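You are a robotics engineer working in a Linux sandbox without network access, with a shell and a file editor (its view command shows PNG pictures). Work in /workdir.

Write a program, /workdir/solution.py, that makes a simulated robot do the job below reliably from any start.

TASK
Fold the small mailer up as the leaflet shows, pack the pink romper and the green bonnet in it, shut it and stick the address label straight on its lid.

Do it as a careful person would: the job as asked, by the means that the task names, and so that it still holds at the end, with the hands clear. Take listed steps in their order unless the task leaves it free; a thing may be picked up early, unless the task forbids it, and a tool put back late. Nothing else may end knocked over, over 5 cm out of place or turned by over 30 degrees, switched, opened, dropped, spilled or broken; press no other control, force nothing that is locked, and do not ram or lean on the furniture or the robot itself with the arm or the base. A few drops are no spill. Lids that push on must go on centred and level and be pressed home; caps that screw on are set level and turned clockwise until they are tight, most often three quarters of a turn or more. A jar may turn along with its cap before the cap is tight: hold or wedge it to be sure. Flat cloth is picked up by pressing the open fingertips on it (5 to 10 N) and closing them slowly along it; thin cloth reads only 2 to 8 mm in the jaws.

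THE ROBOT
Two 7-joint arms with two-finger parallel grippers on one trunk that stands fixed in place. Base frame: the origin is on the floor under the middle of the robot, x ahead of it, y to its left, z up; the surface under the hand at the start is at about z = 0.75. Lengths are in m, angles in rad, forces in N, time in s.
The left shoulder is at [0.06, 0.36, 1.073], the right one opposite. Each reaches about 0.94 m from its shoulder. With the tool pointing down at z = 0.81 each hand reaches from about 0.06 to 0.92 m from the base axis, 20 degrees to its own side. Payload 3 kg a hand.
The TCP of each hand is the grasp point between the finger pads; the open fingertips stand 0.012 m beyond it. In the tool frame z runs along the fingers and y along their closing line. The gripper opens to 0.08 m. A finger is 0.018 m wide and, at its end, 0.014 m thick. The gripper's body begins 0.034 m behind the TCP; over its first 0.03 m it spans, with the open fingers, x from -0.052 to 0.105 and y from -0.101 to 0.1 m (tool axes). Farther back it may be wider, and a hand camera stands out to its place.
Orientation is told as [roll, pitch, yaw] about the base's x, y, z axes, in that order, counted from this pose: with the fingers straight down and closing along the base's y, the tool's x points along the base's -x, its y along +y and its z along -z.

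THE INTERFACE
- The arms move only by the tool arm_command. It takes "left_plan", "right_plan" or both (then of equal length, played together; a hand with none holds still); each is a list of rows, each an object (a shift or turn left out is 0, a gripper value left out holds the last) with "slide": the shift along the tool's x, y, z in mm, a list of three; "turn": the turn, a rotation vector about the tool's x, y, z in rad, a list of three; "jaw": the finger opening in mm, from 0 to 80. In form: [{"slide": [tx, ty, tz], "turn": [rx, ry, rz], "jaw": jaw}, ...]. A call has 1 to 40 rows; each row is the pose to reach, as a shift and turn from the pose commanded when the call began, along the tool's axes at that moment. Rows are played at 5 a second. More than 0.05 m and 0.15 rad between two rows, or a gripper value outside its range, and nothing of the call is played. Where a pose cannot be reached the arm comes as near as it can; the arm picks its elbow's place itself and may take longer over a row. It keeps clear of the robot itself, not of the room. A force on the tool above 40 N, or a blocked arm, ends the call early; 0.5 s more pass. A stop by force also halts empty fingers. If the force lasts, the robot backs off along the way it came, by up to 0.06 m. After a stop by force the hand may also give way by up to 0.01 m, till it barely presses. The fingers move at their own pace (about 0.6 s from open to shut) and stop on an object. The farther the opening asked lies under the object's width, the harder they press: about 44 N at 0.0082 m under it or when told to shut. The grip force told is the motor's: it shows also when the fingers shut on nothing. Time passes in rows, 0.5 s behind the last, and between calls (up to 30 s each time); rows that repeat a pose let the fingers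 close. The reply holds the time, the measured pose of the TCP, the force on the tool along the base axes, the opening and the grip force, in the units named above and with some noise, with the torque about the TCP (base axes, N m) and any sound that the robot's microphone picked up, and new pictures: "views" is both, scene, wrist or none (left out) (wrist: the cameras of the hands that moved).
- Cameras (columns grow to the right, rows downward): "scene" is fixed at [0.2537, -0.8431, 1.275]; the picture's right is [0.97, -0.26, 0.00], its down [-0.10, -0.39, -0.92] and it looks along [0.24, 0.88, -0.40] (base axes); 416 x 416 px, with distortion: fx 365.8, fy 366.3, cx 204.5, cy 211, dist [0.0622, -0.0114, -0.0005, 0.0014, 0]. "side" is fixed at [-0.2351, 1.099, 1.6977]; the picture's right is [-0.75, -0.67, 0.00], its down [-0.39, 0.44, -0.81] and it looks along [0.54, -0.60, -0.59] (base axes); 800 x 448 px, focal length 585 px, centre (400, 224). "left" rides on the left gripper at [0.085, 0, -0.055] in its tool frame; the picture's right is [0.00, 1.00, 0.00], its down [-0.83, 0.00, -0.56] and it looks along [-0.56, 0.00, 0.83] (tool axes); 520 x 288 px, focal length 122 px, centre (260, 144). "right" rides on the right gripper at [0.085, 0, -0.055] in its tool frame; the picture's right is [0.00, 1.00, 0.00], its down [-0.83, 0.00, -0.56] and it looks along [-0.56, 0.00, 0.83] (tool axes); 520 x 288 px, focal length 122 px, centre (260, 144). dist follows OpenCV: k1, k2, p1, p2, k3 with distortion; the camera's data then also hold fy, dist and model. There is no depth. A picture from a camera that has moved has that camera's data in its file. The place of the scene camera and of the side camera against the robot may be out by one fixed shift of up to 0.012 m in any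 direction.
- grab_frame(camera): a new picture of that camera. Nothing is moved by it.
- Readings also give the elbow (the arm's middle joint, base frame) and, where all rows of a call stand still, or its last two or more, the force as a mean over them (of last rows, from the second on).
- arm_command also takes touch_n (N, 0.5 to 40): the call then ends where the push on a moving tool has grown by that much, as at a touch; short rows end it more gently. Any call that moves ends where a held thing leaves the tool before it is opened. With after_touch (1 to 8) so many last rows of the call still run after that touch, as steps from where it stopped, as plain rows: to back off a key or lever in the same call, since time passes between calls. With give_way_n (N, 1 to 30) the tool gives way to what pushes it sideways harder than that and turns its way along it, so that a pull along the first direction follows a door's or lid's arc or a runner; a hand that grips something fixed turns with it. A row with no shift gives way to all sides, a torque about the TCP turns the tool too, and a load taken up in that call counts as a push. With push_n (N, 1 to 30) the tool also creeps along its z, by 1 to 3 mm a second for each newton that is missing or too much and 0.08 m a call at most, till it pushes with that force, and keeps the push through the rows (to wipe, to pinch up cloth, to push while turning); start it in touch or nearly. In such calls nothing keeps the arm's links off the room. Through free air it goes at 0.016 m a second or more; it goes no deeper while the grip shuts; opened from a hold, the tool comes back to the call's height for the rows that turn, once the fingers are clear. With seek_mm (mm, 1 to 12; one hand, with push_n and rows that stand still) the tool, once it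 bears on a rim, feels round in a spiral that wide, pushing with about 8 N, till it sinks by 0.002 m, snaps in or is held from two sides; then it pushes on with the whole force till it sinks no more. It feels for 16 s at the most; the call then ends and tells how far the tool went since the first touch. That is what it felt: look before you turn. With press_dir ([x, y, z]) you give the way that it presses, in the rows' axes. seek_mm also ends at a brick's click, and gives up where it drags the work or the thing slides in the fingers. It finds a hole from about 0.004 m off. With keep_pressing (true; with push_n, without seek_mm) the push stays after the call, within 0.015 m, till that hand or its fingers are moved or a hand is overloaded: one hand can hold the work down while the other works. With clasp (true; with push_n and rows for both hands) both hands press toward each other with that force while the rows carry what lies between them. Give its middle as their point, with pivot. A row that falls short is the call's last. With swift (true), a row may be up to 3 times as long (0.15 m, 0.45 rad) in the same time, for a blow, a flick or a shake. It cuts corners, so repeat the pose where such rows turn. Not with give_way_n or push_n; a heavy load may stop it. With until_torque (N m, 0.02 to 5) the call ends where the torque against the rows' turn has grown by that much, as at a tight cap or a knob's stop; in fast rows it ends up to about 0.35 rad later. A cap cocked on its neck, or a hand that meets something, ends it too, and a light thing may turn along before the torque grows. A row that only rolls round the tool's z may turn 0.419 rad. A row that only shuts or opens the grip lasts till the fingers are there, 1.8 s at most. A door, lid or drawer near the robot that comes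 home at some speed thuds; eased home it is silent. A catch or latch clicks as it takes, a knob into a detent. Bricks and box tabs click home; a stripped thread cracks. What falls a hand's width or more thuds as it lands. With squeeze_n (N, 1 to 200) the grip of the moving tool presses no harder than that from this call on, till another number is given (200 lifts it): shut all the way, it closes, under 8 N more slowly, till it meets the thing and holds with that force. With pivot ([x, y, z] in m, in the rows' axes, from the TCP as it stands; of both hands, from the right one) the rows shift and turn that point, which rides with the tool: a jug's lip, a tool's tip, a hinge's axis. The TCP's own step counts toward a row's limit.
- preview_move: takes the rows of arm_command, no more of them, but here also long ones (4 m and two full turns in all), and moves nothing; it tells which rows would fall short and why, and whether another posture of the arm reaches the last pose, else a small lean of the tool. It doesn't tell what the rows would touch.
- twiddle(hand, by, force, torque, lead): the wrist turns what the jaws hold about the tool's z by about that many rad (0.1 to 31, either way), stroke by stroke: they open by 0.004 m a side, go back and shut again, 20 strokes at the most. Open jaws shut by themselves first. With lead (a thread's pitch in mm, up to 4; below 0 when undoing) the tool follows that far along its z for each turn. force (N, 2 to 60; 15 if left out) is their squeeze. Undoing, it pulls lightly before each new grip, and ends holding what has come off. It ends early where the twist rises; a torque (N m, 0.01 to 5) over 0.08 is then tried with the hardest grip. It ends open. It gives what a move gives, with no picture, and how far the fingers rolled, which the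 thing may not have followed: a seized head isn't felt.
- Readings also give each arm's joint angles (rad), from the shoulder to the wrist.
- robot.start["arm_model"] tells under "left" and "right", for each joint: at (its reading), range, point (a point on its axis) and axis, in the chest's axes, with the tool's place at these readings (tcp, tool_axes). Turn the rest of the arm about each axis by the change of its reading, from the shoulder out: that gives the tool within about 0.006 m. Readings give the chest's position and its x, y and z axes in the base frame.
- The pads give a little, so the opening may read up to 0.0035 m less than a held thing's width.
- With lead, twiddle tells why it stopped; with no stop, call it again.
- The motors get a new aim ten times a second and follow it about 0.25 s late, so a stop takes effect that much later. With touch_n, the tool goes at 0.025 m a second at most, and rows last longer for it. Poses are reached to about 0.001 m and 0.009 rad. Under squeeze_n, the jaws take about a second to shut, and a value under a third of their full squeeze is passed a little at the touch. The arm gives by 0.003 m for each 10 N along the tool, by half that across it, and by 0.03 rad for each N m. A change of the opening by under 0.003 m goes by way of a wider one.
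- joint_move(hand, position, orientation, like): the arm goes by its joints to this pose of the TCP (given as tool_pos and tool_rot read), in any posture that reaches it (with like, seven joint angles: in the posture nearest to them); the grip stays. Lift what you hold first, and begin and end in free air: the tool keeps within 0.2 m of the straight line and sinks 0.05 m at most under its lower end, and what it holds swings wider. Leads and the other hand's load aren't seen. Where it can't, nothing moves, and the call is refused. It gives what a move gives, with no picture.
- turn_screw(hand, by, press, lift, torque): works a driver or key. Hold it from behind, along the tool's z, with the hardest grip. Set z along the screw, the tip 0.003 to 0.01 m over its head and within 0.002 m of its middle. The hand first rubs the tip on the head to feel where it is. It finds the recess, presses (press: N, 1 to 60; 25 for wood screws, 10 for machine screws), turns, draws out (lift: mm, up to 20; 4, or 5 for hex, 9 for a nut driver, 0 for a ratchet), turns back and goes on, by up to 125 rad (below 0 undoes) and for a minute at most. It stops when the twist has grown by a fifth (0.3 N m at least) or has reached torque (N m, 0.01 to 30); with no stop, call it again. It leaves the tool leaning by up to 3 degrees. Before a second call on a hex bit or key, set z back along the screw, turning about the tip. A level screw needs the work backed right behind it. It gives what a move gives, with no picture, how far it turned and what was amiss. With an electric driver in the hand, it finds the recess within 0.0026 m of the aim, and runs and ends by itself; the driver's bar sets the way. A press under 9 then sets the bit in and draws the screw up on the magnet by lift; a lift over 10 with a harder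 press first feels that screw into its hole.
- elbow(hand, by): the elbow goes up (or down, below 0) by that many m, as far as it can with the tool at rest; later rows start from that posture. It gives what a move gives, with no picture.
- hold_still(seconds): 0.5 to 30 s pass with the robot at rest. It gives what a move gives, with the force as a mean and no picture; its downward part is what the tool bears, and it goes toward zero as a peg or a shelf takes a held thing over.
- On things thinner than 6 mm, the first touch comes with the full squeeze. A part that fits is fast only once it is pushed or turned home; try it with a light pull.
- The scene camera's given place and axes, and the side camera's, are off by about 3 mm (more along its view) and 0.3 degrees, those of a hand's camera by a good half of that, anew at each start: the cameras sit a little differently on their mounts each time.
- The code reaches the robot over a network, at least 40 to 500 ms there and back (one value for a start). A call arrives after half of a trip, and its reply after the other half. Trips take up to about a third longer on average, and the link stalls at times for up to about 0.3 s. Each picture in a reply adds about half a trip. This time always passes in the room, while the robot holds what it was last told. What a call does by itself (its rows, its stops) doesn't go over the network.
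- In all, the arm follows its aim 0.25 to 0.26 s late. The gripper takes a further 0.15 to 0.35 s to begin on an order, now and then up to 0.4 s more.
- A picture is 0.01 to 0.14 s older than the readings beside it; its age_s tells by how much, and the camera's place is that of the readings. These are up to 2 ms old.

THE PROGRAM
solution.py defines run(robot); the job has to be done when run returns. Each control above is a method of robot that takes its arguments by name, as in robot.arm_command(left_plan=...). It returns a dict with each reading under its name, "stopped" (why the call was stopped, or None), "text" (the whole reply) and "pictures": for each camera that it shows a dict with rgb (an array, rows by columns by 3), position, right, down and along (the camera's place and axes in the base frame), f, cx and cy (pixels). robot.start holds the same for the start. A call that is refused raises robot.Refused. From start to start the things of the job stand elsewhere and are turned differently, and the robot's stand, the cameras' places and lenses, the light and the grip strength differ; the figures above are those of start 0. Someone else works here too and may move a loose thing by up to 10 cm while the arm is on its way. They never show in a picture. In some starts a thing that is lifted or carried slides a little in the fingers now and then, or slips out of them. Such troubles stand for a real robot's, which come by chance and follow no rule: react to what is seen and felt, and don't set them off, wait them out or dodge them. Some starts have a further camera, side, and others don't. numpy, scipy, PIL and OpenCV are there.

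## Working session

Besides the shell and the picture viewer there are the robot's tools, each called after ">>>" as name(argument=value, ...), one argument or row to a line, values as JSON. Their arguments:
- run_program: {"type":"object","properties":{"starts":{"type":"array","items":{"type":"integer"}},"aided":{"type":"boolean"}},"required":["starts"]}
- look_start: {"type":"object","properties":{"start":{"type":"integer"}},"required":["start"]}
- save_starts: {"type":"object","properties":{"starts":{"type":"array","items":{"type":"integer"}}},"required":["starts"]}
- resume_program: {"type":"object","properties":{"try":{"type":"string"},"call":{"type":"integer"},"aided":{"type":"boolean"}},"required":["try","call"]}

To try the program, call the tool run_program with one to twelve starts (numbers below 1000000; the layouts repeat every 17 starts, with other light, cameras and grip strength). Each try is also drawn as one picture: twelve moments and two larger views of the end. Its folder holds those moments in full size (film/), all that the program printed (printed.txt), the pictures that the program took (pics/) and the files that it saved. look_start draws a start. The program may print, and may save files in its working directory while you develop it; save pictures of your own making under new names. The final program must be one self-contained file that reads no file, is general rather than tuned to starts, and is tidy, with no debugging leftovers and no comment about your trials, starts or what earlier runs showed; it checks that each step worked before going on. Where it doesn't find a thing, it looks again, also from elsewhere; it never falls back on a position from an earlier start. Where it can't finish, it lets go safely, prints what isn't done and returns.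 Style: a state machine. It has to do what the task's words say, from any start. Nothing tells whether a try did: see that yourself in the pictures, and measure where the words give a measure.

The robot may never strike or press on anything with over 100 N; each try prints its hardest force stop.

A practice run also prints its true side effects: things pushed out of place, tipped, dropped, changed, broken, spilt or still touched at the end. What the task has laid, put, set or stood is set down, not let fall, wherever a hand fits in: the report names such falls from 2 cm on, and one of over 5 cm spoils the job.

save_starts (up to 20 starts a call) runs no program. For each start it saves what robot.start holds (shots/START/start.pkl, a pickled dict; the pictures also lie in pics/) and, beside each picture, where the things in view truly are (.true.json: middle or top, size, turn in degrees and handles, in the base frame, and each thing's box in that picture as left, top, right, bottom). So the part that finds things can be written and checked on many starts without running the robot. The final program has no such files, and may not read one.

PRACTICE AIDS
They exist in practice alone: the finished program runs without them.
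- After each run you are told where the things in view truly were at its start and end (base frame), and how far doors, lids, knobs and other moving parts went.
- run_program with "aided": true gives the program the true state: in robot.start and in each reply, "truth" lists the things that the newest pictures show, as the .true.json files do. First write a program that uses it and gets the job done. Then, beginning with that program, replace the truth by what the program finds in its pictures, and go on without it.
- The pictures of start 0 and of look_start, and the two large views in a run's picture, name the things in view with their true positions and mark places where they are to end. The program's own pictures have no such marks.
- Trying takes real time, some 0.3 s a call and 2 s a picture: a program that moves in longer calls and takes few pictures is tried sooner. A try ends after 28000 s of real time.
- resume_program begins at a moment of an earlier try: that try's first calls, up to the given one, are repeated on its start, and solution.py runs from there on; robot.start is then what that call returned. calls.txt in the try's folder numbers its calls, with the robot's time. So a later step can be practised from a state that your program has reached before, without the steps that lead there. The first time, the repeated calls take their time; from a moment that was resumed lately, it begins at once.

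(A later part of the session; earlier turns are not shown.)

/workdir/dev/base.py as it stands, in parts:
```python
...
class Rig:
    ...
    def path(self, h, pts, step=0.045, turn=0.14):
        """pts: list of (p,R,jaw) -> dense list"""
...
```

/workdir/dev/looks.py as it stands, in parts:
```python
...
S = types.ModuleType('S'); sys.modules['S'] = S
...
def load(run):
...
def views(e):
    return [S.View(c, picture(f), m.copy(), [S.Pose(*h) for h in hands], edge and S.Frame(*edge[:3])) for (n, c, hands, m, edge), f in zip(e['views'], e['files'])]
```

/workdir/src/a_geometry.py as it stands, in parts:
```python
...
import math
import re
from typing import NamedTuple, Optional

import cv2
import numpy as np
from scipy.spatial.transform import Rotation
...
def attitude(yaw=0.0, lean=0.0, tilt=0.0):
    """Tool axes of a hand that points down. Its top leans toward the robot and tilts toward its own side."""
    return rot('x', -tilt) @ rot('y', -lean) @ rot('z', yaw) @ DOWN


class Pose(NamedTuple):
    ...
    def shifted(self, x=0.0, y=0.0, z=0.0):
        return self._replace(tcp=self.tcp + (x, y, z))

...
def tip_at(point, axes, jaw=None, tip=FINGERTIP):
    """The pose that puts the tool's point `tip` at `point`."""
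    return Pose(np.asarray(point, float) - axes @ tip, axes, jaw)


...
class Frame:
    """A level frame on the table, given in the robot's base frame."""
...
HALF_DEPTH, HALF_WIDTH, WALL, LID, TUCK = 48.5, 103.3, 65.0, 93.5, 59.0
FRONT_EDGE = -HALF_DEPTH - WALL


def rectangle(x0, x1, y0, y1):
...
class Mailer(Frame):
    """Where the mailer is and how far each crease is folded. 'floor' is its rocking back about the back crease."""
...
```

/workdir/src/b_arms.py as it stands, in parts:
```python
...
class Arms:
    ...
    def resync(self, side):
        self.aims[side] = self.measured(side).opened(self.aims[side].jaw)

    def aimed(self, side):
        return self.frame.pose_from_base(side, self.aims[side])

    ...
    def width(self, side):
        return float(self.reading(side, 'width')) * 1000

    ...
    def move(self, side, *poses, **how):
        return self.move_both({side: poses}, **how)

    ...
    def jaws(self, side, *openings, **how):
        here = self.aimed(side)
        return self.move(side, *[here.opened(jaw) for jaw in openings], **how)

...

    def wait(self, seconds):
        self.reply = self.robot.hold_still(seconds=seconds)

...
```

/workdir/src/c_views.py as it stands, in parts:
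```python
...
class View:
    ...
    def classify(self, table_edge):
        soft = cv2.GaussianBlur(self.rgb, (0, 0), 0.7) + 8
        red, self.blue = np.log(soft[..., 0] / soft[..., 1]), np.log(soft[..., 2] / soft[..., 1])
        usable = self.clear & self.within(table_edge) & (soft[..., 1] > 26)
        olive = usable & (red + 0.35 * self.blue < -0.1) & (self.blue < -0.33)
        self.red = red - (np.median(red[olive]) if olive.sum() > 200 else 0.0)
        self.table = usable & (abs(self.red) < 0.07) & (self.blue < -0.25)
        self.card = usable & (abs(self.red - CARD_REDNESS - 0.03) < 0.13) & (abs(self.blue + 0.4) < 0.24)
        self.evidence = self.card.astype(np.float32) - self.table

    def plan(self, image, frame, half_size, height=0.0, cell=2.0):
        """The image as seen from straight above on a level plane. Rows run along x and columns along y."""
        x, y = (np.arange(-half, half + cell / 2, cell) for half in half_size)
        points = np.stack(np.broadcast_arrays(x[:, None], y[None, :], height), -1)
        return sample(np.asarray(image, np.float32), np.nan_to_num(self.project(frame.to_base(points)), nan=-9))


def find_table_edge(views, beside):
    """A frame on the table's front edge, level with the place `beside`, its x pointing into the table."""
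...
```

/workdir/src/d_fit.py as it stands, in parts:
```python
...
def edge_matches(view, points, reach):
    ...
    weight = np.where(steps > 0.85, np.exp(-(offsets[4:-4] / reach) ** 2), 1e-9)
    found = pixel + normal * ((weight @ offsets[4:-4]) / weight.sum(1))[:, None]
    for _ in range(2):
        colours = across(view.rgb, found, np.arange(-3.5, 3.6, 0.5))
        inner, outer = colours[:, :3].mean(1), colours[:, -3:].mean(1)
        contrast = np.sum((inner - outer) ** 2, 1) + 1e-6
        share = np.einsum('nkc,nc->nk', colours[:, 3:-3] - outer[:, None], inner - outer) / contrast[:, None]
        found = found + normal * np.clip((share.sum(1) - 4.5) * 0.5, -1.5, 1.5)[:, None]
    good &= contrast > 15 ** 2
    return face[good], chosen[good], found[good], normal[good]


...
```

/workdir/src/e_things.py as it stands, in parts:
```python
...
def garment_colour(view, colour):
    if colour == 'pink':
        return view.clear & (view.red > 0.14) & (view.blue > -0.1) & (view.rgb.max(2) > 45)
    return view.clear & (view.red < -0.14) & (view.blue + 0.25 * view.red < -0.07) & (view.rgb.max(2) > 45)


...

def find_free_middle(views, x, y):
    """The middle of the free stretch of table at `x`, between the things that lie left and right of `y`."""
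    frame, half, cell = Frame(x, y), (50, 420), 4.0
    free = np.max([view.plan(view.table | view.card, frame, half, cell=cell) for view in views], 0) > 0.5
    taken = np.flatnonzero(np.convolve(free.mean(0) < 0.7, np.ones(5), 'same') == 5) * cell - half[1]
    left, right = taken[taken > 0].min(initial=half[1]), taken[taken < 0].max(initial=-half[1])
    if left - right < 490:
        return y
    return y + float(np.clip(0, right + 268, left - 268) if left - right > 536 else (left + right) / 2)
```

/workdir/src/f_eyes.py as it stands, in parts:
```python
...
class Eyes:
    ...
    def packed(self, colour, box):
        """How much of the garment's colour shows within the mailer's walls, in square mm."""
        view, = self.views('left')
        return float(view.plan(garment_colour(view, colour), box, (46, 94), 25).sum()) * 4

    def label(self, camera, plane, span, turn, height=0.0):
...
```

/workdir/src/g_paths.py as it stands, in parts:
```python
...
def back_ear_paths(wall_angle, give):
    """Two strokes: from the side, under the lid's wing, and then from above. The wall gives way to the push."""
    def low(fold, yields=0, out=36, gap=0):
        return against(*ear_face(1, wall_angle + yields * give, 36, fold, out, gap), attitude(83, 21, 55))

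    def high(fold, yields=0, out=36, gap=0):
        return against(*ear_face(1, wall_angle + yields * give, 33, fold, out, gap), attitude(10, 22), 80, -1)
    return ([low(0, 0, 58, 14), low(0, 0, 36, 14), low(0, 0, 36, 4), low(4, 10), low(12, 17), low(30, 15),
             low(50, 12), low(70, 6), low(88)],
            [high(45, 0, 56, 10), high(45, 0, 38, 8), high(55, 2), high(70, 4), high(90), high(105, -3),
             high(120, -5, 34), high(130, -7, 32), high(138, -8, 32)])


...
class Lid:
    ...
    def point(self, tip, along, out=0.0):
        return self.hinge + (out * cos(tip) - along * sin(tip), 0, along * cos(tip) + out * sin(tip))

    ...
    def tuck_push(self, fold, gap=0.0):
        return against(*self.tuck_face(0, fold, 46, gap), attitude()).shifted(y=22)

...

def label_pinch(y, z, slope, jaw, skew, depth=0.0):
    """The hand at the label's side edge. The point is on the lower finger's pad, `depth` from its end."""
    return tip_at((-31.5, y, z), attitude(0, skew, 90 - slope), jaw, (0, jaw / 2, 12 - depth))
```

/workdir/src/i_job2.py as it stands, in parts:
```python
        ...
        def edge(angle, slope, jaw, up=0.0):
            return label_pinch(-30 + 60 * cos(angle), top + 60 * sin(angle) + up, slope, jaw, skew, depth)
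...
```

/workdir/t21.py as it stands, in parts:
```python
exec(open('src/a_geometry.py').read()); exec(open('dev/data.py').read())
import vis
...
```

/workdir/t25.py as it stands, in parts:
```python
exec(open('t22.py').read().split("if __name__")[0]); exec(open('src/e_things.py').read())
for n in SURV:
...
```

```bash
cd /workdir && cat build.py dev/harness.py tr.sh mock.py; ls; ls runs 2>/dev/null | tail -5; sed -n 255,260p src/h_job.py
```

```text
"""build.py [final] [stop=STATE] [fall=0] [recover=1] [resume=RUN:STATE[:k],...] [extra=file]"""
import sys, glob, json, re
opt = dict(a.split('=') if '=' in a else (a, 1) for a in sys.argv[1:])
parts = [open(f).read().strip('\n') for f in sorted(glob.glob('/workdir/src/*.py'))]
src = parts[0]
for p in parts[1:]: src += ('\n\n' if p.startswith(' ') else '\n\n\n') + p
src += '\n'
if 'final' not in opt:
    R = []
    for spec in filter(None, opt.get('resume', '').split(',')):
        run, state, *k = spec.split(':'); d, = glob.glob('/workdir/runs/%s*/states.json' % run if '_' not in run else '/workdir/runs/%s/states.json' % run)
        s = [s for s in json.load(open(d)) if s['state'] == state][int(k[0]) if k else 0]; R.append(s); print(d.split('/')[-2], state, 'call', s['call'], 't', s['t'])
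    names = sorted(set(re.findall(r"return '([a-z_]+)'", src[src.index('class Job'):])) | {'survey'})
    names = [n for n in names if 'def %s(self)' % n in src]
    src += open('/workdir/dev/harness.py').read() + '\nRESUMES = %r\nSTOP_AT = %r\nFALL = %s\nRECOVER = %s\nSTATE_NAMES = %r\n' % (R, opt.get('stop'), opt.get('fall', 1), opt.get('recover', 0), names)
    if 'extra' in opt: src += open(opt['extra']).read()
open('/workdir/solution.py', 'w').write(src)
compile(src, 'solution.py', 'exec')


# ======================================================================================= development harness
import json, pickle, sys, time, traceback
TRUE_NAME = {'small mailer': 'floor', 'front wall': 'front', 'back wall': 'back', 'lid': 'lid', 'tuck flap': 'tuck'}
for _s in ('left', 'right'):
    for _a, _b in (('front ear', 'front ear'), ('back ear', 'back ear'), ('lid wing', 'wing'), ('outer wall', 'outer'), ('wall top', 'top'), ('inner wall', 'inner')):
        TRUE_NAME[_s + ' ' + _a] = _s + ' ' + _b
_ab = lambda n: ''.join(w[0] for w in n.split()) if ' ' in n else {'lid': 'LID'}.get(n, n[:2])
def note(s): open('trace.txt', 'a').write(s + '\n')
def truth_of(r): return {t['name'].replace('small mailer ', ''): t for t in r.get('truth') or []}

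def true_mailer(T, like):
    m = like.copy()
    for n, t in T.items():
        if n in TRUE_NAME and 'now' in t: m.folds[TRUE_NAME[n]] = t['now']
    if 'yaw' in T.get('small mailer', {}): m.folds['floor'] = T['small mailer']['tilt']; m.yaw = (T['small mailer']['yaw'] + 180) % 180 - 90
    for _ in range(2):
        P = Mailer(0, 0, m.yaw, m.folds).panel_places(); A, W = [], []
        for n, t in T.items():
            k = TRUE_NAME.get(n)
            if k in ('floor', 'front', 'back', 'left outer', 'right outer') or (k and 'ear' not in k and 'wing' not in k and abs(m.folds[PANELS[k][0]]) < 1 and abs(m.folds[PANELS[PANELS[k][0]][0] or 'floor']) < 1 and m.folds['floor'] < 1 and m.folds['back'] < 1):
                h = PANELS[k][1]; A.append((P[k][0] @ (*h, 1.25) + P[k][1])[:2]); W.append(np.array(t.get('pivot', t['centre'])[:2]) * 1000)
        if not A: return m
        A, W = np.array(A), np.array(W); a, w = A - A.mean(0), W - W.mean(0)
        m.x, m.y = W.mean(0) - A.mean(0)
        if len(A) > 2: m.yaw += math.degrees(math.atan2((a[:, 0] * w[:, 1] - a[:, 1] * w[:, 0]).sum(), (a * w).sum()))
    return m

def folds_text(T):
    s = ' '.join('%s%.0f' % (_ab(TRUE_NAME[n]), t['now']) for n, t in sorted(T.items(), key=lambda p: TRUE_NAME.get(p[0], '')) if n in TRUE_NAME and 'now' in t and abs(t['now']) > 0.6)
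    if 'yaw' in T.get('small mailer', {}):
        m = T['small mailer']; s += ' box(%.0f %.0f %.0f) y%.0f t%d' % (*(np.array(m['centre']) * 1000 - (0, 0, 751)), (m['yaw'] + 180) % 180 - 90, m['tilt'])
    return s

class Proxy:
    def __init__(self, robot, calls):
        self._robot, self.start, self.Refused, self.calls, self.job = robot, robot.start, robot.Refused, calls, None
        self.T = {}; self.said = ''
    def __getattr__(self, name):
        f = getattr(self._robot, name)
        def call(**kw):
            where = []; fr = sys._getframe(1)
            while fr:
                if isinstance(fr.f_locals.get('self'), Job): where.append('%s:%d' % (fr.f_code.co_name, fr.f_lineno))
                fr = fr.f_back
            try: r = f(**kw)
            except self.Refused as e:
                note('   REFUSED %s %s' % (name, e)); raise
            self.calls += 1
            self.T = truth_of(r)
            if name == 'grab_frame': self.frames.append((self.calls, kw['camera'], self.T)); return r
            s = '%d t%.0f %s %s' % (self.calls, r.get('t', 0), where[0] if where else '', '' if name == 'arm_command' else name)
            if name == 'preview_move': note(s + ' ' + r['text'][:200].replace('\n', ' ')); return r
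            F = self.job.arms.frame
            open('joints.txt', 'a').write('%d %s %s %s %s\n' % (self.calls, r['left_joint angles'], r['left_elbow'], r['right_joint angles'], r['right_elbow']))
            for side, h in SIDE.items():
                R = Rotation.from_euler('xyz', r[h + '_tool_rot']).as_matrix() @ DOWN
                p = F.from_base(np.array(r[h + '_tool_pos']) * 1000 + R @ FINGERTIP); force = np.array(r[h + '_wrist_force']) @ F.axes
                if h + '_plan' in kw or kw.get('hand') == h or np.linalg.norm(force) > 2:
                    s += ' %s(%.1f %.1f %.1f)F(%.0f %.0f %.0f)w%.1f' % (h[0].upper() if h + '_plan' in kw else h[0], *p, *force, r[h + '_width'] * 1000)
            if r['stopped']: s += ' STOP ' + r['stopped'][:150]
            for l in r['text'].split('\n'):
                if 'heard' in l or 'out of reach' in l: s += ' | ' + l[:220]
            ft = folds_text(self.T)
            if ft != self.said: s += '  [' + ft + ']'; self.said = ft
            note(s)
            return r
        return call

def plain(m): return m and (m.x, m.y, m.yaw, dict(getattr(m, 'folds', {})))

class DevEyes(Eyes):
    log = []
    def views(self, *cameras):
        self.robot.frames = []
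        hands = [tuple(self.arms.measured(side).opened(self.arms.width(side))) for side in SIDE]
        views = super().views(*cameras)
        self.T = {}
        for v, (n, c, T) in zip(views, self.robot.frames):
            v.rec = (n, c, hands, v.mount.copy(), plain(self.table_edge)); self.T.update(T)
        self.last_views = views
        return views
    def record(self, kind, views, **kw):
        self.log.append(dict(kind=kind, state=self.robot.state, views=[v.rec for v in views], truth=self.T, **kw)); pickle.dump(self.log, open('looks.pkl', 'wb'))
    def calibrate(self, blank, views):
        got = super().calibrate(blank, views); self.record('calibrate', views, got=plain(got))
        if self.T:
            t = true_mailer(self.T, got); note('   CAL err %.1f %.1f %.1f' % (got.x - t.x, got.y - t.y, got.yaw - t.yaw))
        return got
    def mailer(self, expected, views, folds, *more, **kw):
        t0 = time.process_time()
        try: got = super().mailer(expected, views, folds, *more, **kw)
        except Trouble as e:
            got = None; error = e
        self.record('mailer', views, expected=plain(expected), folds=folds, got=plain(got), more=(more, kw))
        s = '   LOOK %d %.1fs' % (views[0].rec[0], time.process_time() - t0)
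        if not self.T:
            if not got: raise error
            note(s + ' (%.1f %.1f %.1f) mis %.3f ' % (got.x, got.y, got.yaw, mismatch(got, views)) + ' '.join('%s%.0f' % (_ab(n), got.folds[n]) for n in folds)); return got
        t = true_mailer(self.T, expected); bad = not got
        if got:
            e = (*(got.origin - t.origin)[:2], got.yaw - t.yaw); fe = {n: got.folds[n] - t.folds[n] for n in folds}
            s += ' err(%.1f %.1f %.1f) mis %.3f/%.3f ' % (*e, mismatch(got, views), mismatch(t, views)) + ' '.join('%s%+.0f' % (_ab(n), v) for n, v in fe.items())
            bad = math.hypot(*e[:2]) > 3.5 or abs(e[2]) > 1.5 or any(abs(v) > (5 if n in ('front', 'back', 'lid', 'floor') else 10) for n, v in fe.items())
        note(s + (' FALLBACK' if bad and FALL else '') + '  true(%.1f %.1f %.1f) %s' % (t.x, t.y, t.yaw, folds_text(self.T)))
        if bad and FALL: return Mailer(t.x, t.y, t.yaw, {**expected.folds, **{n: t.folds[n] for n in folds}})
        if not got: raise error
        return got
    def garment(self, colour, near, span):
        got = super().garment(colour, near, span); self.record('garment', self.last_views, colour=colour, near=plain(near), span=span, got=got and plain(got[0]))
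        t = self.T.get({'pink': 'pink romper', 'green': 'green bonnet'}[colour])
        note('   GARMENT %s got %s true %s' % (colour, got and np.round(plain(got[0])[:3]), t and (t['centre'], t.get('yaw', 90) - 90, t.get('tilt'))))
        return got
    def packed(self, colour, box):
        got = super().packed(colour, box); self.record('packed', self.last_views, colour=colour, box=plain(box), got=got)
        note('   PACKED %s %.0f %s' % (colour, got, [(np.round(box.from_base(np.array(t['centre']) * 1000)).tolist(), t.get('yaw', 90) - 90, t.get('tilt'), t.get('foot_top_z')) for n, t in self.T.items() if n in ('pink romper', 'green bonnet')]))
        return got
    def label(self, camera, plane, span, turn, height=0.0):
        got = super().label(camera, plane, span, turn, height); self.record('label', self.last_views, plane=(plane.origin, plane.axes), span=span, turn=turn, height=height, got=got)
        t = self.T.get('address label')
        note('   LABEL got %s true %s' % (got and np.round(got, 1), t and (np.round((np.array(t['centre']) * 1000 - plane.origin) @ plane.axes, 1).tolist(), round(t.get('yaw', 999) + 90 - heading(*plane.axes[:2, 0]), 1), t.get('tilt'))))
        return got

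def snapshot(job):
    keep = {k: v for k, v in vars(job).items() if k not in ('arms', 'eyes', 'box') and isinstance(v, (int, float, str, bool, dict, list, tuple))}
    return json.loads(json.dumps(dict(box=plain(job.box), mounts={c: m.tolist() for c, m in job.eyes.mounts.items()}, edge=plain(job.eyes.table_edge),
                jaws=[job.arms.aims[s].jaw for s in SIDE], keep=keep), default=float))

def run(robot):
    R = None
    if robot.start['t'] > 0:
        here = np.r_[robot.start['left_tool_pos'], robot.start['right_tool_pos']]
        R = min(RESUMES, key=lambda r: abs(r['t'] - robot.start['t']) * 0.001 + np.linalg.norm(here - r['at']))
    proxy = Proxy(robot, R['call'] if R else 0)
    job = proxy.job = Job(proxy); job.eyes = DevEyes(proxy, job.arms)
    if R:
        job.place_box(Mailer(*R['box'])); job.eyes.table_edge = Frame(*R['edge'][:3]); vars(job).update(R['keep'])
        for c, m in R['mounts'].items(): job.eyes.mounts[c][:] = m
        for s, j in zip(SIDE, R['jaws']): job.arms.aims[s] = job.arms.aims[s].opened(j)
    saved, clock = [], time.time()
    class Done(BaseException): pass
    def wrap(name):
        f = getattr(job, name)
        def state():
            proxy.state = name; r = job.arms.reply
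            note('== %s call %d t=%.0f wall %.0f' % (name, proxy.calls, r['t'], time.time() - clock))
            if job.box:
                saved.append(dict(snapshot(job), state=name, call=proxy.calls, t=r['t'], at=list(r['left_tool_pos']) + list(r['right_tool_pos']))); json.dump(saved, open('states.json', 'w'))
            if name == STOP_AT: raise Done
            try: return f()
            except Trouble as e:
                note('!! TROUBLE ' + str(e)); print('TROUBLE', name, proxy.calls, str(e)[:140])
                if not RECOVER: job.eyes.views(*ALL_CAMERAS); note('   ' + folds_text(job.eyes.T)); raise Done
                raise
        setattr(job, name, state)
    for name in STATE_NAMES: wrap(name)
    try: job.run(R['state']) if R else job.run()
    except Done: pass
    except Exception: note(traceback.format_exc()); print(traceback.format_exc()[-400:])
    print('END', proxy.state, 't=%.0f wall=%.0f' % (job.arms.reply['t'], time.time() - clock))
#!/bin/bash
# tr.sh RUN FROM [TO]: compact trace
sed -n "/$2/,/${3:-NEVER}/p" runs/$1/trace.txt | sed -E 's/ (lbe|lfe|rbe|rfe|li|lo|lt|ri|ro|rt)-?[0-9]+\b//g; s/: the force on the tool changed by as much as was asked[^[]*/ touch /; s/F\((-?[01]) (-?[01]) (-?[01])\)//g; s/look_from_above/lfa/' | grep -v "lfa.*joint_move" | cut -c1-${W:-200}
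"""logic check: a robot that follows perfectly, with stubbed eyes"""
import sys, os, numpy as np, importlib.util
from scipy.spatial.transform import Rotation as Rot
spec = importlib.util.spec_from_file_location('S', '/workdir/solution.py'); S = importlib.util.module_from_spec(spec); spec.loader.exec_module(S)
sys.path.insert(0, '/workdir/dev'); import data
os.makedirs('/tmp/mock', exist_ok=True); os.chdir('/tmp/mock'); open('trace.txt', 'w')
n = int(sys.argv[1]) if len(sys.argv) > 1 else 9
P, T = data.survey(n)
class Robot:
    class Refused(Exception): pass
    def __init__(s):
        s.t = 0; s.p = {'left': (np.array([.43, .54, .99]), S.DOWN), 'right': (np.array([.67, 0, 1.0]), S.DOWN)}; s.w = {'left': 80, 'right': 80}; s.f = 0; s.start = s.reply(); s.k = 0
    def reply(s, stopped=None):
        r = {'t': s.t, 'stopped': stopped, 'text': 'heard: click'}
        for h, (p, R) in s.p.items():
            r.update({h + '_tool_pos': p.tolist(), h + '_tool_rot': Rot.from_matrix(R @ S.DOWN).as_euler('xyz').tolist(), h + '_width': max(2.5, s.w[h]) / 1000, h + '_wrist_force': [0, 0, s.f], h + '_wrist_torque': [0, 0, 0], h + '_finger_force': 5, h + '_joint angles': [0] * 7, h + '_elbow': [0] * 3})
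        return r
    def arm_command(s, **kw):
        n = set()
        for h in s.p:
            rows = kw.get(h + '_plan')
            if not rows: continue
            n.add(len(rows)); assert 1 <= len(rows) <= 40
            a, A = np.zeros(3), np.eye(3)
            for r in rows:
                b, B = np.array(r['slide']), Rot.from_rotvec(r['turn']).as_matrix()
                assert np.linalg.norm(b - a) <= 50 and Rot.from_matrix(A.T @ B).magnitude() <= .15; a, A = b, B
            p, R = s.p[h]; s.p[h] = (p + R @ a / 1000, R @ A); s.w[h] = rows[-1].get('jaw', s.w[h])
        assert len(n) == 1
        s.t += n.pop() / 5 + .8
        if 'push_n' in kw: s.f = kw['push_n']
        return s.reply('the push grew by as much as was asked' if 'touch_n' in kw else None)
    def joint_move(s, hand, position, orientation, like):
        s.p[hand] = (np.array(position), Rot.from_euler('xyz', orientation).as_matrix() @ S.DOWN); s.t += 2.5; return s.reply()
    def hold_still(s, seconds): s.t += seconds; return s.reply()
    def preview_move(s, **kw): return {'text': 'fine'}
    def grab_frame(s, camera):
        s.t += .3
        order = {'left': [0, 3, 5], 'right': [1, 4, 6], 'scene': [2]}[camera]; s.k = getattr(s, camera, 0); setattr(s, camera, s.k + 1)
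        return dict(s.reply(), pictures={camera: P[order[min(s.k, len(order) - 1)]][2]})
def mailer(self, expected, views, folds, *a, **k): return expected.copy()
S.Eyes.mailer = mailer
S.find_garment = lambda view, colour, near, span: S.Frame(500, 330, -50)
S.Eyes.packed = lambda *a: 4000
S.find_label = lambda *a: (1, 1, 1)
S.run(Robot())
build.py
clear.py
dev
ik.py
mock.py
mont.py
pics
runs
shots
solution.py
src
start0
t1.py
t10.py
t11.py
t12.py
t13.py
t14.py
t15.py
t16.py
t17.py
t18.py
t19.py
t2.py
t20.py
t21.py
t22.py
t23.py
t24.py
t25.py
t26.py
t27.py
t28.py
t3.py
t4.py
t5.py
t6.py
t7.py
t8.py
t9.py
tr.sh
v
vis.py
069_start3
069_start4
069_start5
069_start7
069_start8
        self.fold_side(LEFT, float(np.clip(-40, self.middle - 60, self.middle)))
        return 'pack_romper'

    def fold_side(self, side, y):
        """One hand holds the front wall while the other folds the ears in and rolls the side wall over them."""
        arms, holder, plan = self.arms, -side, SIDE_PLANS[side]
```

```bash
cd /workdir && W=170 ./tr.sh 069_start3 "== label" | sed -E 's/\[.*//' ; ls runs | grep 068; W=170 ./tr.sh 068_start9 "== label" | sed -E 's/\[.*//' | grep -E "LABEL|lay_label"
```

```text
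== label call 317 t=798 wall 1301
318 t801 pick_label:1460 joint_move r(-32.8 -114.7 257.8)w0.0  
319 t803 seek_label:1451  R(436.1 -446.8 230.3)w0.0  
   LABEL got 
321 t808 pick_label:1462  R(49.9 -0.9 150.0)w0.0  
   LABEL got 
323 t812 pick_label:1467 joint_move r(184.8 169.0 287.1)w0.0  
324 t0 pick_label:1471 preview_move every row is in reach
325 t816 pick_label:1475  R(-29.1 -43.3 100.9)w34.1  
   LABEL got 
327 t818 pick_label:1477  R(-30.2 -5.8 74.2)w34.1
328 t820 pick_label:1478  R(-29.9 -9.2 77.6)w24.1
329 t822 pick_label:1479  R(-30.1 -9.4 108.6)w0.2
330 t824 pick_label:1480  R(-30.3 -9.8 174.0)w0.2
331 t826 lay_label:1491  L(40.5 139.6 136.0)w0.3
332 t829 lay_label:1492  R(-30.3 -0.6 117.8)w0.2  
   LABEL got 
334 t832 lay_label:1496  R(-30.2 -0.6 106.5)w0.2  
335 t834 lay_label:1497  R(-30.2 10.4 115.6)w29.7  
336 t836 lay_label:1498  R(-30.1 -7.3 85.7)w29.7  
337 t838 lay_label:1500  R(-30.3 -12.6 70.9)w29.7  
338 t840 lay_label:1502  R(-29.8 -12.3 68.2)F(-2 -2 7)w29.6  
339 t843 lay_label:1504  R(-29.1 -31.0 67.7)F(-0 2 6)w69.9  
340 t845 lay_label:1506  R(-30.0 -61.4 164.6)w69.9  
== rub_label call 340 t=845 wall 1359
343 t852 lfa:995  L(-21.1 189.8 214.9)w0.3 R(-20.2 -189.4 214.5)w0.3  
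   LOOK 344 0.3s err(-2.4 3.4 -0.4) mis 0.000/0.001 LID-2  true(555.3 -107.7 0.8) lw89 rw94 box(555 -108 0) y1 t0
   LABEL got 
348 t855 rub_label:1515 joint_move r(-33.4 -115.5 257.8)w0.3  
349 t857 rub_label:1517  L(-20.2 38.3 146.2)w20.1 | left hand out of reach, approached as far as the arm can: row 5 (row 5: the arm would meet the other arm; short by 0.0
!! TROUBLE a hand could not reach its place
   ba91 fr82 lw89 LID92 tu87 box(555 -108 0) y1 t0
068_start9
   LABEL got 
   LABEL got 
   LABEL got 
350 t768 lay_label:1491  L(38.9 139.3 134.6)w0.1  
351 t772 lay_label:1492  R(-32.5 -2.3 118.1)w0.4  
   LABEL got 
353 t774 lay_label:1496  R(-32.5 -2.0 105.7)w0.4  
354 t776 lay_label:1497  R(-32.3 9.4 115.3)w30.2
355 t778 lay_label:1498  R(-33.3 -8.2 85.5)w30.2
356 t780 lay_label:1500  R(-33.0 -14.7 71.0)w30.2
357 t782 lay_label:1502  R(-32.3 -14.2 66.7)F(-1 0 7)w30.2  
358 t785 lay_label:1504  R(-32.6 -32.1 68.0)F(-1 2 7)w70.8  
359 t787 lay_label:1506  R(-33.1 -63.7 164.3)w70.7  
   LABEL got 
   LABEL got 
```

```bash
cd /workdir && W=150 ./tr.sh 069_start5 "== raise_back" "== fold_right"; W=170 ./tr.sh 069_start5 "hold_back_upright" | tail -32
```

```text
== raise_back call 58 t=100 wall 151
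59 t105 raise_back:1162  L(24.6 192.2 68.4)w65.8
60 t107 raise_back:1163  L(-0.5 191.7 11.2)w65.8  [ba27 fr82 box(500 -101 4) y-1 t4]
61 t109 raise_back:1164  L(-0.0 193.0 5.3)F(-2 1 6)w65.8  [ba27 fr82 box(500 -101 1) y-1 t0]
62 t111 raise_back:1165  L(0.0 193.0 5.0)F(-5 2 19)w65.8
   LOOK 63 0.6s err(-0.8 -1.0 0.2) mis 0.009/0.006 fr-0 ba+0  true(499.7 -100.6 -0.7) ba27 fr82 box(500 -101 1) y-1 t0
66 t115 raise_back:1171  l(-2.8 194.1 5.0)F(-7 3 19)w65.8 R(266.4 31.0 70.5)w0.1  [ba27 fr82 box(500 -101 1) y-1 t0]
67 t121 raise_back:1173  l(-2.6 193.9 5.0)F(-5 2 20)w65.8 R(-87.3 25.2 131.7)F(2 -0 0)w0.1  [ba133 fr82 LID8 tu3 box(498 -101 1) y-1 t0]
68 t123 raise_back:1175  l(-2.5 193.9 5.0)F(-5 2 20)w65.8 R(-100.1 25.3 116.6)w0.1  [ba136 fr82 LID12 tu3 box(498 -101 1) y-1 t0]
69 t148 raise_back:1176 hold_still l(-2.2 193.6 5.0)F(-5 1 20)w65.8  [ba137 fr82 LID11 tu3 box(498 -101 1) y-1 t0]
70 t151 raise_back:1177  l(-2.2 193.6 5.0)F(-3 4 20)w65.9 R(184.7 25.9 238.7)w0.1  [ba66 fr82 tu1 box(498 -101 1) y-1 t0]
71 t153 raise_back:1179  l(-2.2 193.6 5.0)F(-3 2 18)w65.9 R(186.1 -103.3 259.6)w0.1  [ba66 fr82 tu1 box(499 -101 1) y-1 t0]
72 t154 raise_back:1180  L(-3.6 193.6 13.3)w65.8  [ba66 fr82 tu1 box(498 -101 0) y-1 t0]
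73 t156 raise_back:1181  L(77.4 223.9 162.9)w65.8  [ba66 tu1 box(498 -101 0) y-1 t0]
76 t163 lfa:995  L(-19.7 189.7 216.3)w0.0 R(-20.1 -190.6 216.6)w0.1  [lbe-1 box(498 -101 0) y-1 t0]
   LOOK 77 0.7s err(-0.4 0.5 0.3) mis 0.001/0.041 fr-0 ba-12  true(498.1 -101.1 -1.0) box(498 -101 0) y-1 t0
== fold_right call 79 t=163 wall 240
121 t281 hold_back_upright:1269  L(115.6 59.6 188.6)w79.7  [ba71 fr84 tu1 box(558 -90 0) y0 t0]
122 t282 hold_back_upright:1270  L(115.8 59.5 188.2)w2.6  [ba70 fr84 tu1 box(558 -90 0) y0 t0]
123 t285 hold_back_upright:1273  L(41.1 59.0 199.8)F(-0 0 5)w2.6  [ba91 fr83 LID2 box(557 -90 0) y1 t0]
124 t287 latch:1279  l(41.2 59.1 199.8)F(0 -1 4)w2.6 R(-13.4 -87.1 70.6)F(1 -0 2)w70.0  [ba90 fr83 LID2 box(557 -90 0) y1 t0]
125 t289 latch:1281  l(41.1 59.2 199.8)F(0 -0 6)w2.6 R(-13.1 -81.2 55.7)F(-1 0 3)w60.2  [ba90 fr83 LID2 box(557 -90 0) y1 t0]
126 t291 latch:1281  l(41.1 58.9 199.8)F(1 -1 5)w2.6 R(-14.2 -79.5 39.6)w54.4  [ba90 fr83 LID2 box(557 -91 0) y1 t0]
127 t292 latch:1281  l(41.1 58.9 199.8)F(-0 -0 5)w2.6 R(-13.4 -82.4 26.9)F(0 2 0)w47.3  [ba90 fr84 LID2 box(557 -91 0) y1 t0]
128 t294 latch:1282  l(41.2 57.9 199.8)F(-0 -2 5)w2.6 R(-13.8 -90.6 26.6)F(0 4 0)w28.9  [ba91 fr84 LID2 box(558 -93 1) y1 t0]
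129 t296 latch:1283  l(40.0 55.6 200.1)F(-0 -9 4)w2.6 R(-12.4 -96.2 29.3)F(1 10 7)w8.6  [ba91 fr83 LID1 box(558 -96 1) y2 t0]
130 t297 latch:1284  l(40.1 55.7 200.1)F(0 -9 4)w2.6 R(-12.4 -96.2 29.4)F(1 11 5)w9.2
131 t299 latch:1285  l(39.6 55.0 199.6)F(0 -12 3)w2.6 R(-11.2 -96.1 23.9)F(-2 7 20)w9.2  [ba91 fr83 LID2 box(559 -96 0) y2 t0]
132 t301 latch:1286  l(39.9 55.3 199.6)F(2 -11 2)w2.6 R(-11.3 -97.2 23.5)F(-0 6 9)w30.4  [ba91 fr83 LID1 box(559 -95 0) y2 t0]
133 t303 latch:1287  l(41.0 58.1 200.7)F(0 -2 7)w2.6 R(-32.4 -161.2 150.6)w30.3  [ba89 LID3 box(554 -95 2) y1 t1]
134 t305 fold_side:1217  L(40.8 58.5 200.4)w59.9  [ba82 LID1 box(554 -94 0) y1 t0]
135 t306 fold_side:1218  L(-18.6 141.6 243.4)w59.9  [ba80 fr82 LID1 box(554 -94 0) y1 t0]
138 t312 lfa:995  L(-19.8 189.4 216.3)w0.0 R(-19.8 -189.1 216.1)w0.0  [lbe-1 box(554 -94 0) y1 t0]
   LOOK 139 0.8s err(-0.4 -2.9 0.1) mis 0.003/0.059 fr-5 ba-8 ro+4  true(553.6 -94.4 1.0) box(554 -94 0) y1 t0
!! TROUBLE the right wall did not lock
   box(554 -94 0) y1 t0
```

```bash
cd /workdir && grep -h LABEL runs/069_start3/trace.txt; echo; grep -h LABEL runs/068_start9/trace.txt; python3 - <<'E'
import pickle
L=pickle.load(open('runs/069_start3/looks.pkl','rb'))
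for e in L:
    if e['kind']=='label': print(e['truth'].get('address label'))
E
```

```text
   LABEL got [-23.2 -13.8   6. ] true ([-21.2, -13.9, 75.0], 7.0, 0)
   LABEL got [0.6 0.6 0. ] true ([1.9, -0.3, 75.0], 1.0, 0)
   LABEL got [1.  1.2 2. ] true ([1.3, -0.9, 75.0], 1.0, 0)
   LABEL got [-1.6 -0.4  7.5] true ([-1.3, -0.7, -2.4], 11.2, 53)
   LABEL got [-1.8 -4.4 11. ] true ([0.0, -7.7, 66.0], 12.6, 3)

   LABEL got [-19.8 -28.4   8.5] true ([-18.5, -28.6, 75.0], 9.0, 0)
   LABEL got [0.6 0.2 0. ] true ([1.2, -0.3, 75.0], 0.5, 0)
   LABEL got [1.8 2.2 1.5] true ([0.6, -0.5, 75.0], 0.5, 0)
   LABEL got [-0.4 -1.8 -2. ] true ([1.1, -3.5, -2.9], 0.1, 53)
   LABEL got [ 1.6 -1.8  1.5] true ([1.4, -2.7, 66.0], 1.8, 3)
   LABEL got [ 2.4 -1.8  1.5] true ([2.5, -2.9, 66.0], 1.6, 3)
{'name': 'address label', 'centre': [0.355, -0.489, 0.825], 'size': [0.06, 0.08, 0.0], 'yaw': -83.0, 'tilt': 0, 'foot_top_z': [0.824, 0.826]}
{'name': 'address label', 'centre': [0.355, -0.489, 0.825], 'size': [0.06, 0.08, 0.0], 'yaw': -83.0, 'tilt': 0, 'foot_top_z': [0.824, 0.826]}
{'name': 'address label', 'centre': [0.355, -0.489, 0.825], 'size': [0.06, 0.08, 0.0], 'yaw': -83.0, 'tilt': 0, 'foot_top_z': [0.824, 0.826]}
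{'name': 'address label', 'centre': [0.552, -0.095, 0.852], 'size': [0.06, 0.08, 0.0], 'yaw': -78.0, 'tilt': 53, 'foot_top_z': [0.823, 0.88]}
{'name': 'address label', 'centre': [0.553, -0.112, 0.816], 'size': [0.06, 0.08, 0.0], 'yaw': -77.0, 'tilt': 3, 'foot_top_z': [0.813, 0.818]}
```

```bash
cd /workdir && for s in 3 5 7; do echo S$s; grep -E "latch:128[3-7]" runs/069_start$s/trace.txt | sed -E 's/ box\(.*//; s/latch://; s/left hand|right hand//' | cut -c1-210; done; grep -A0 "LOOK 139" runs/069_start5/trace.txt
```

```text
S3
138 t338 1283  l(40.0 56.9 197.3)F(0 -6 2)w2.8 R(-10.9 -97.9 29.6)F(-0 6 5)w9.0  [ba91 fr83 LID2 rbe90 rfe90 ri111 ro90 rt69 tu-1
139 t340 1284  l(40.0 56.9 197.4)F(0 -5 3)w2.8 R(-11.2 -97.9 29.7)F(-0 6 5)w9.1  [ba91 fr83 LID2 rbe90 rfe90 ri110 ro90 rt70 tu-1
140 t342 1285  l(39.8 56.8 197.2)F(0 -7 2)w2.8 R(-9.9 -97.6 22.5)F(-1 4 14)w9.3 | heard: click  [ba91 fr83 LID2 rbe89 rfe89 ri98 ro90 rt82 tu-1
141 t344 1286  l(40.0 56.9 197.2)F(0 -6 1)w2.8 R(-10.7 -99.2 22.5)F(1 3 6)w30.7  [ba91 fr83 LID2 rbe89 rfe89 ri96 ro90 rt83 tu-1
142 t346 1287  l(41.0 58.7 197.2)F(-0 -1 3)w2.8 R(-31.8 -159.1 148.7)F(-1 0 0)w30.7  [ba91 lbe-1 LID1 rbe89 rfe89 ri96 ro90 rt83
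195 t488 1283  L(-11.7 99.0 28.2)F(-1 -7 4)w9.3 r(-48.0 -67.4 39.0)F(1 5 6)w2.8  [fr89 lbe90 lfe90 li110 lo90 lt70 rbe89 rfe89 ro90 rt83
196 t490 1284  L(-11.7 98.9 28.1)F(-0 -6 5)w9.5 r(-48.1 -67.4 38.9)F(1 6 6)w2.8
197 t492 1285  L(-10.8 98.9 22.2)F(-3 -2 17)w9.5 r(-48.1 -67.5 38.8)F(1 5 3)w2.8 | heard: click  [fr89 lbe89 lfe89 li95 lo90 lt86 rbe89 rfe89 ro90 rt83
198 t494 1286  L(-11.0 99.4 22.0)F(-0 -3 10)w30.4 r(-48.1 -67.6 38.8)F(0 4 6)w2.8  [fr89 lbe89 lfe89 li92 lo90 lt88 rbe89 rfe89 ro90 rt83
199 t497 1287  L(-31.9 160.5 146.5)F(0 -1 -0)w30.4 r(-48.3 -69.0 38.6)F(-0 1 7)w2.8  [ba87 fr89 lfe89 lt88 rbe89 rfe89 ro90 rt83
S5
129 t296 1283  l(40.0 55.6 200.1)F(-0 -9 4)w2.6 R(-12.4 -96.2 29.3)F(1 10 7)w8.6  [ba91 fr83 LID1 rbe90 rfe90 ri110 ro90 rt70
130 t297 1284  l(40.1 55.7 200.1)F(0 -9 4)w2.6 R(-12.4 -96.2 29.4)F(1 11 5)w9.2
131 t299 1285  l(39.6 55.0 199.6)F(0 -12 3)w2.6 R(-11.2 -96.1 23.9)F(-2 7 20)w9.2  [ba91 fr83 LID2 rbe90 rfe90 ri110 ro90 rt70
132 t301 1286  l(39.9 55.3 199.6)F(2 -11 2)w2.6 R(-11.3 -97.2 23.5)F(-0 6 9)w30.4  [ba91 fr83 LID1 rbe89 rfe89 ri94 ro89 rt74
133 t303 1287  l(41.0 58.1 200.7)F(0 -2 7)w2.6 R(-32.4 -161.2 150.6)F(-0 1 0)w30.3  [ba89 lbe-1 LID3 rbe85 rfe84 ri63 ro50 rt51
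S7
138 t317 1283  l(40.4 58.2 198.5)F(-0 -4 4)w2.7 R(-11.3 -97.2 29.8)F(1 6 2)w8.9  [ba91 fr84 LID1 rbe90 rfe90 ri109 ro90 rt72
139 t318 1284  l(40.4 58.2 198.5)F(1 -6 4)w2.7 R(-11.0 -97.3 29.6)F(-1 6 4)w9.5  [ba91 fr84 LID1 rbe90 rfe90 ri108 ro90 rt72
140 t321 1285  l(39.8 57.1 197.9)F(2 -7 3)w2.7 R(-9.7 -97.0 22.8)F(-0 5 13)w9.6 | heard: click  [ba91 fr84 LID2 rbe89 rfe89 ri99 ro90 rt81
141 t323 1286  l(39.9 57.1 198.0)F(0 -7 2)w2.7 R(-10.7 -98.0 22.7)F(-0 4 6)w29.7  [ba91 fr84 LID2 rbe89 rfe89 ri98 ro90 rt82
142 t325 1287  l(40.7 59.3 198.1)F(-1 -1 3)w2.7 R(-31.8 -160.1 149.2)F(-0 -0 -1)w29.7  [ba91 lbe-1 LID1 rbe89 rfe89 ri98 ro90 rt82
195 t458 1283  L(-10.8 99.8 29.6)F(0 -0 6)w9.1 r(-47.6 -69.5 39.5)F(2 2 7)w2.7  [fr89 lbe90 lfe90 li108 lo90 lt72 rbe89 rfe89 ri97 ro90 rt82
196 t460 1284  L(-10.8 99.9 29.5)F(1 -1 5)w9.2 r(-47.6 -69.5 39.5)F(2 2 8)w2.7
197 t462 1285  L(-10.2 99.7 21.9)F(-1 -0 15)w9.3 r(-47.6 -69.6 39.4)F(1 2 8)w2.7 | heard: click  [fr89 lbe89 lfe89 li93 lo90 lt87 rbe89 rfe89 ri97 ro90 rt82
198 t464 1286  L(-10.4 99.9 21.9)F(2 -0 7)w30.4 r(-47.6 -69.6 39.4)F(1 1 8)w2.7  [fr89 lbe89 lfe89 li91 lo90 lt88 rbe89 rfe89 ri97 ro90 rt82
199 t466 1287  L(-32.4 159.9 149.0)F(-1 0 -0)w30.4 r(-47.6 -69.9 39.4)F(0 1 8)w2.7  [ba87 fr89 lt88 rbe89 rfe89 ri97 ro90 rt82
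   LOOK 139 0.8s err(-0.4 -2.9 0.1) mis 0.003/0.059 fr-5 ba-8 ro+4  true(553.6 -94.4 1.0) lbe-1 lfe-1 li1 rbe78 rfe84 ri63 ro50 rt51 box(554 -94 0) y1 t0
```

```bash
cd /workdir && cp -r src /tmp/src_069 && python3 - <<'E'
import re
def sub(f, a, b, n=1):
    s = open('src/'+f).read(); assert s.count(a) >= 1, (f, a); assert n != 1 or s.count(a) == 1, (f, a, s.count(a)); open('src/'+f, 'w').write(s.replace(a, b))
sub('a_geometry.py', 'import re\nfrom typing', 'import re\nfrom collections import Counter\nfrom contextlib import suppress\nfrom functools import partial\nfrom typing')
sub('d_fit.py', "    good &= contrast > 15 ** 2\n", "    shaded = outer[:, 1] < 0.65 * view.table_brightness\n    good &= (contrast > 15 ** 2) & ~shaded\n")
sub('c_views.py', "        self.evidence = self.card.astype(np.float32) - self.table\n", "        self.evidence = self.card.astype(np.float32) - self.table\n        self.table_brightness = np.median(self.rgb[self.table][:, 1]) if self.table.any() else 0.0\n")
s = open('src/e_things.py').read()
s = s[:s.index('def find_free_middle')] + '''def find_free_stretch(views, x, y):
    """How far the table at `x` is free to the right and to the left of `y`: the two ends' y."""
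    frame, half, cell = Frame(x, y), (50, 420), 4.0
    free = np.max([view.plan(view.table | view.card, frame, half, cell=cell) for view in views], 0) > 0.5
    taken = np.flatnonzero(np.convolve(free.mean(0) < 0.7, np.ones(5), 'same') == 5) * cell - half[1]
    return y + taken[taken < -BLANK_REACH].max(initial=-half[1]), y + taken[taken > BLANK_REACH].min(initial=half[1])
'''
open('src/e_things.py', 'w').write(s)
sub('a_geometry.py', 'FRONT_EDGE = -HALF_DEPTH - WALL\n', 'FRONT_EDGE = -HALF_DEPTH - WALL\nBLANK_REACH = 238.5\n')
sub('f_eyes.py', "        return float(view.plan(garment_colour(view, colour), box, (46, 94), 25).sum()) * 4\n",
"""        bag = view.clear & (view.blue > -0.15) & (view.rgb.max(2) > 45)
        tint = view.red > 0.08 if colour == 'pink' else view.red < -0.05
        return float(view.plan(bag & tint, box, (46, 94), 20).sum()) * 4
""")
sub('g_paths.py', 'low(0, 0, 58, 14)', 'low(0, 0, 50, 14)')
sub('g_paths.py', 'attitude()).shifted(y=22)', 'attitude()).shifted(y=30)')
sub('g_paths.py', '''def label_pinch(y, z, slope, jaw, skew, depth=0.0):
    """The hand at the label's side edge. The point is on the lower finger's pad, `depth` from its end."""
    return tip_at((-31.5, y, z), attitude(0, skew, 90 - slope), jaw, (0, jaw / 2, 12 - depth))''',
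'''def label_pinch(point, slope, jaw, skew, depth=0.0):
    """The hand at the label's side edge. The point is on the lower finger's pad, `depth` from its end."""
    return tip_at(point, attitude(0, skew, 90 - slope), jaw, (0, jaw / 2, 12 - depth))''')
sub('b_arms.py', '''    def wait(self, seconds):''', '''    def withdraw(self, side):
        """Wherever a hand is: frees the card in its jaws, draws it back along its fingers and lifts it."""
        self.resync(side)
        if self.aims[side].jaw < 1.5 < self.width(side):
            self.jaws(side, self.width(side) + 22, settle=2, squeeze_n=200)
        here = self.aimed(side)
        back = here._replace(tcp=here.point((0, 0, -45)))
        if here.tcp[2] < 240:
            self.move(side, back, back.shifted(z=max(0.0, 240 - back.tcp[2])), step=20, squeeze_n=200)

    def wait(self, seconds):''')
E
python3 build.py fall=0 >/dev/null; sed -n 1,40p dev/looks.py; grep -n "def survey" -A12 dev/data.py
```

```text
"""rebuild the views of a recorded look with the current sources"""
import pickle, glob, json, cv2, numpy as np, types, sys
S = types.ModuleType('S'); sys.modules['S'] = S
src = '\n'.join(open(f).read() for f in sorted(glob.glob('/workdir/src/*.py')))
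exec(compile(src, 'src', 'exec'), S.__dict__)
def picture(f):
    c = json.load(open(f[:-4] + '.json')); c['rgb'] = cv2.imread(f)[:, :, ::-1].copy(); return c
def load(run):
    d = '/workdir/runs/%s/' % run
    L = pickle.load(open(d + 'looks.pkl', 'rb'))
    F = [f for f in sorted(glob.glob(d + 'pics/*.png')) if '/000_' not in f]
    calls = [int(l.split()[0].rstrip(':.')) for l in open(d + 'calls.txt') if 'grab_frame' in l]
    calls = calls[len(calls) - len(F):]
    pic = dict(zip(calls, F))
    for e in L: e['files'] = [pic.get(v[0]) for v in e['views']]
    return L
def views(e):
    return [S.View(c, picture(f), m.copy(), [S.Pose(*h) for h in hands], edge and S.Frame(*edge[:3])) for (n, c, hands, m, edge), f in zip(e['views'], e['files'])]
4:def survey(n,run='061'):
5-    d='/workdir/runs/%s_start%d/'%(run,n); log=json.load(open(d+'log.json'))
6-    F=[f for f in sorted(glob.glob(d+'pics/*.png')) if '/000_' not in f]
7-    T={}
8-    for e in log: T.update({t['name'].replace('small mailer ',''):t for t in e[2]})
9-    return [(e[0],e[1],picture(f)) for e,f in zip(log,F)],T
10-def true_flat(T):
11-    ref={'small mailer':(0,0),'front wall':(-81,0),'back wall':(81,0),'lid':(160.25,0),'tuck flap':(236,0)}
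12-    piv={'front wall':(-48.5,0),'back wall':(48.5,0),'lid':(113.5,0),'tuck flap':(207,0),'small mailer':(0,0)}
13-    for s,k in(('left',1),('right',-1)): piv.update({s+' outer wall':(0,103.3*k),s+' wall top':(0,168.3*k),s+' inner wall':(0,175.3*k)})
14-    A=np.array([piv[n] for n in piv if n in T],float); W=np.array([T[n].get('pivot',T[n]['centre'])[:2] for n in piv if n in T])*1000
15-    a,w=A-A.mean(0),W-W.mean(0); y=np.arctan2((a[:,0]*w[:,1]-a[:,1]*w[:,0]).sum(),(a*w).sum()); R=np.array([[np.cos(y),-np.sin(y)],[np.sin(y),np.cos(y)]])
16-    return (*(W.mean(0)-R@A.mean(0)),np.degrees(y))
```

```bash
cd /workdir && cat > /tmp/st.py <<'E'
import sys; sys.path.insert(0,'/workdir/dev')
from looks import *
import os
for n in range(17):
    run='069_start%d'%n
    if not os.path.exists('/workdir/runs/'+run): continue
    L=load(run); e=L[0]; V=views(e); b=S.Mailer(*e['got'])
    edge=S.find_table_edge(V[:4],b); wx=min(555,edge.x+335)
    r,l=S.find_free_stretch(V,wx,b.y)
    print(n,'blank %.0f %.0f edge %.0f wx %.0f'%(b.x,b.y,edge.x,wx),'right %.0f left %.0f'%(r-b.y,l-b.y))
E
python3 /tmp/st.py
```

```text
0 blank 340 100 edge 201 wx 536 right -276 left 280
1 blank 597 -51 edge 451 wx 555 right -396 left 320
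2 blank 413 99 edge 250 wx 555 right -312 left 284
3 blank 396 -100 edge 252 wx 555 right -312 left 284
4 blank 397 -49 edge 249 wx 555 right -284 left 284
5 blank 546 -100 edge 401 wx 555 right -336 left 336
7 blank 417 49 edge 252 wx 555 right -284 left 284
8 blank 396 -50 edge 252 wx 555 right -284 left 280
10 blank 347 100 edge 202 wx 537 right -284 left 284
11 blank 388 100 edge 250 wx 555 right -284 left 284
13 blank 546 -0 edge 401 wx 555 right -316 left 308
16 blank 587 -50 edge 452 wx 555 right -316 left 356
```

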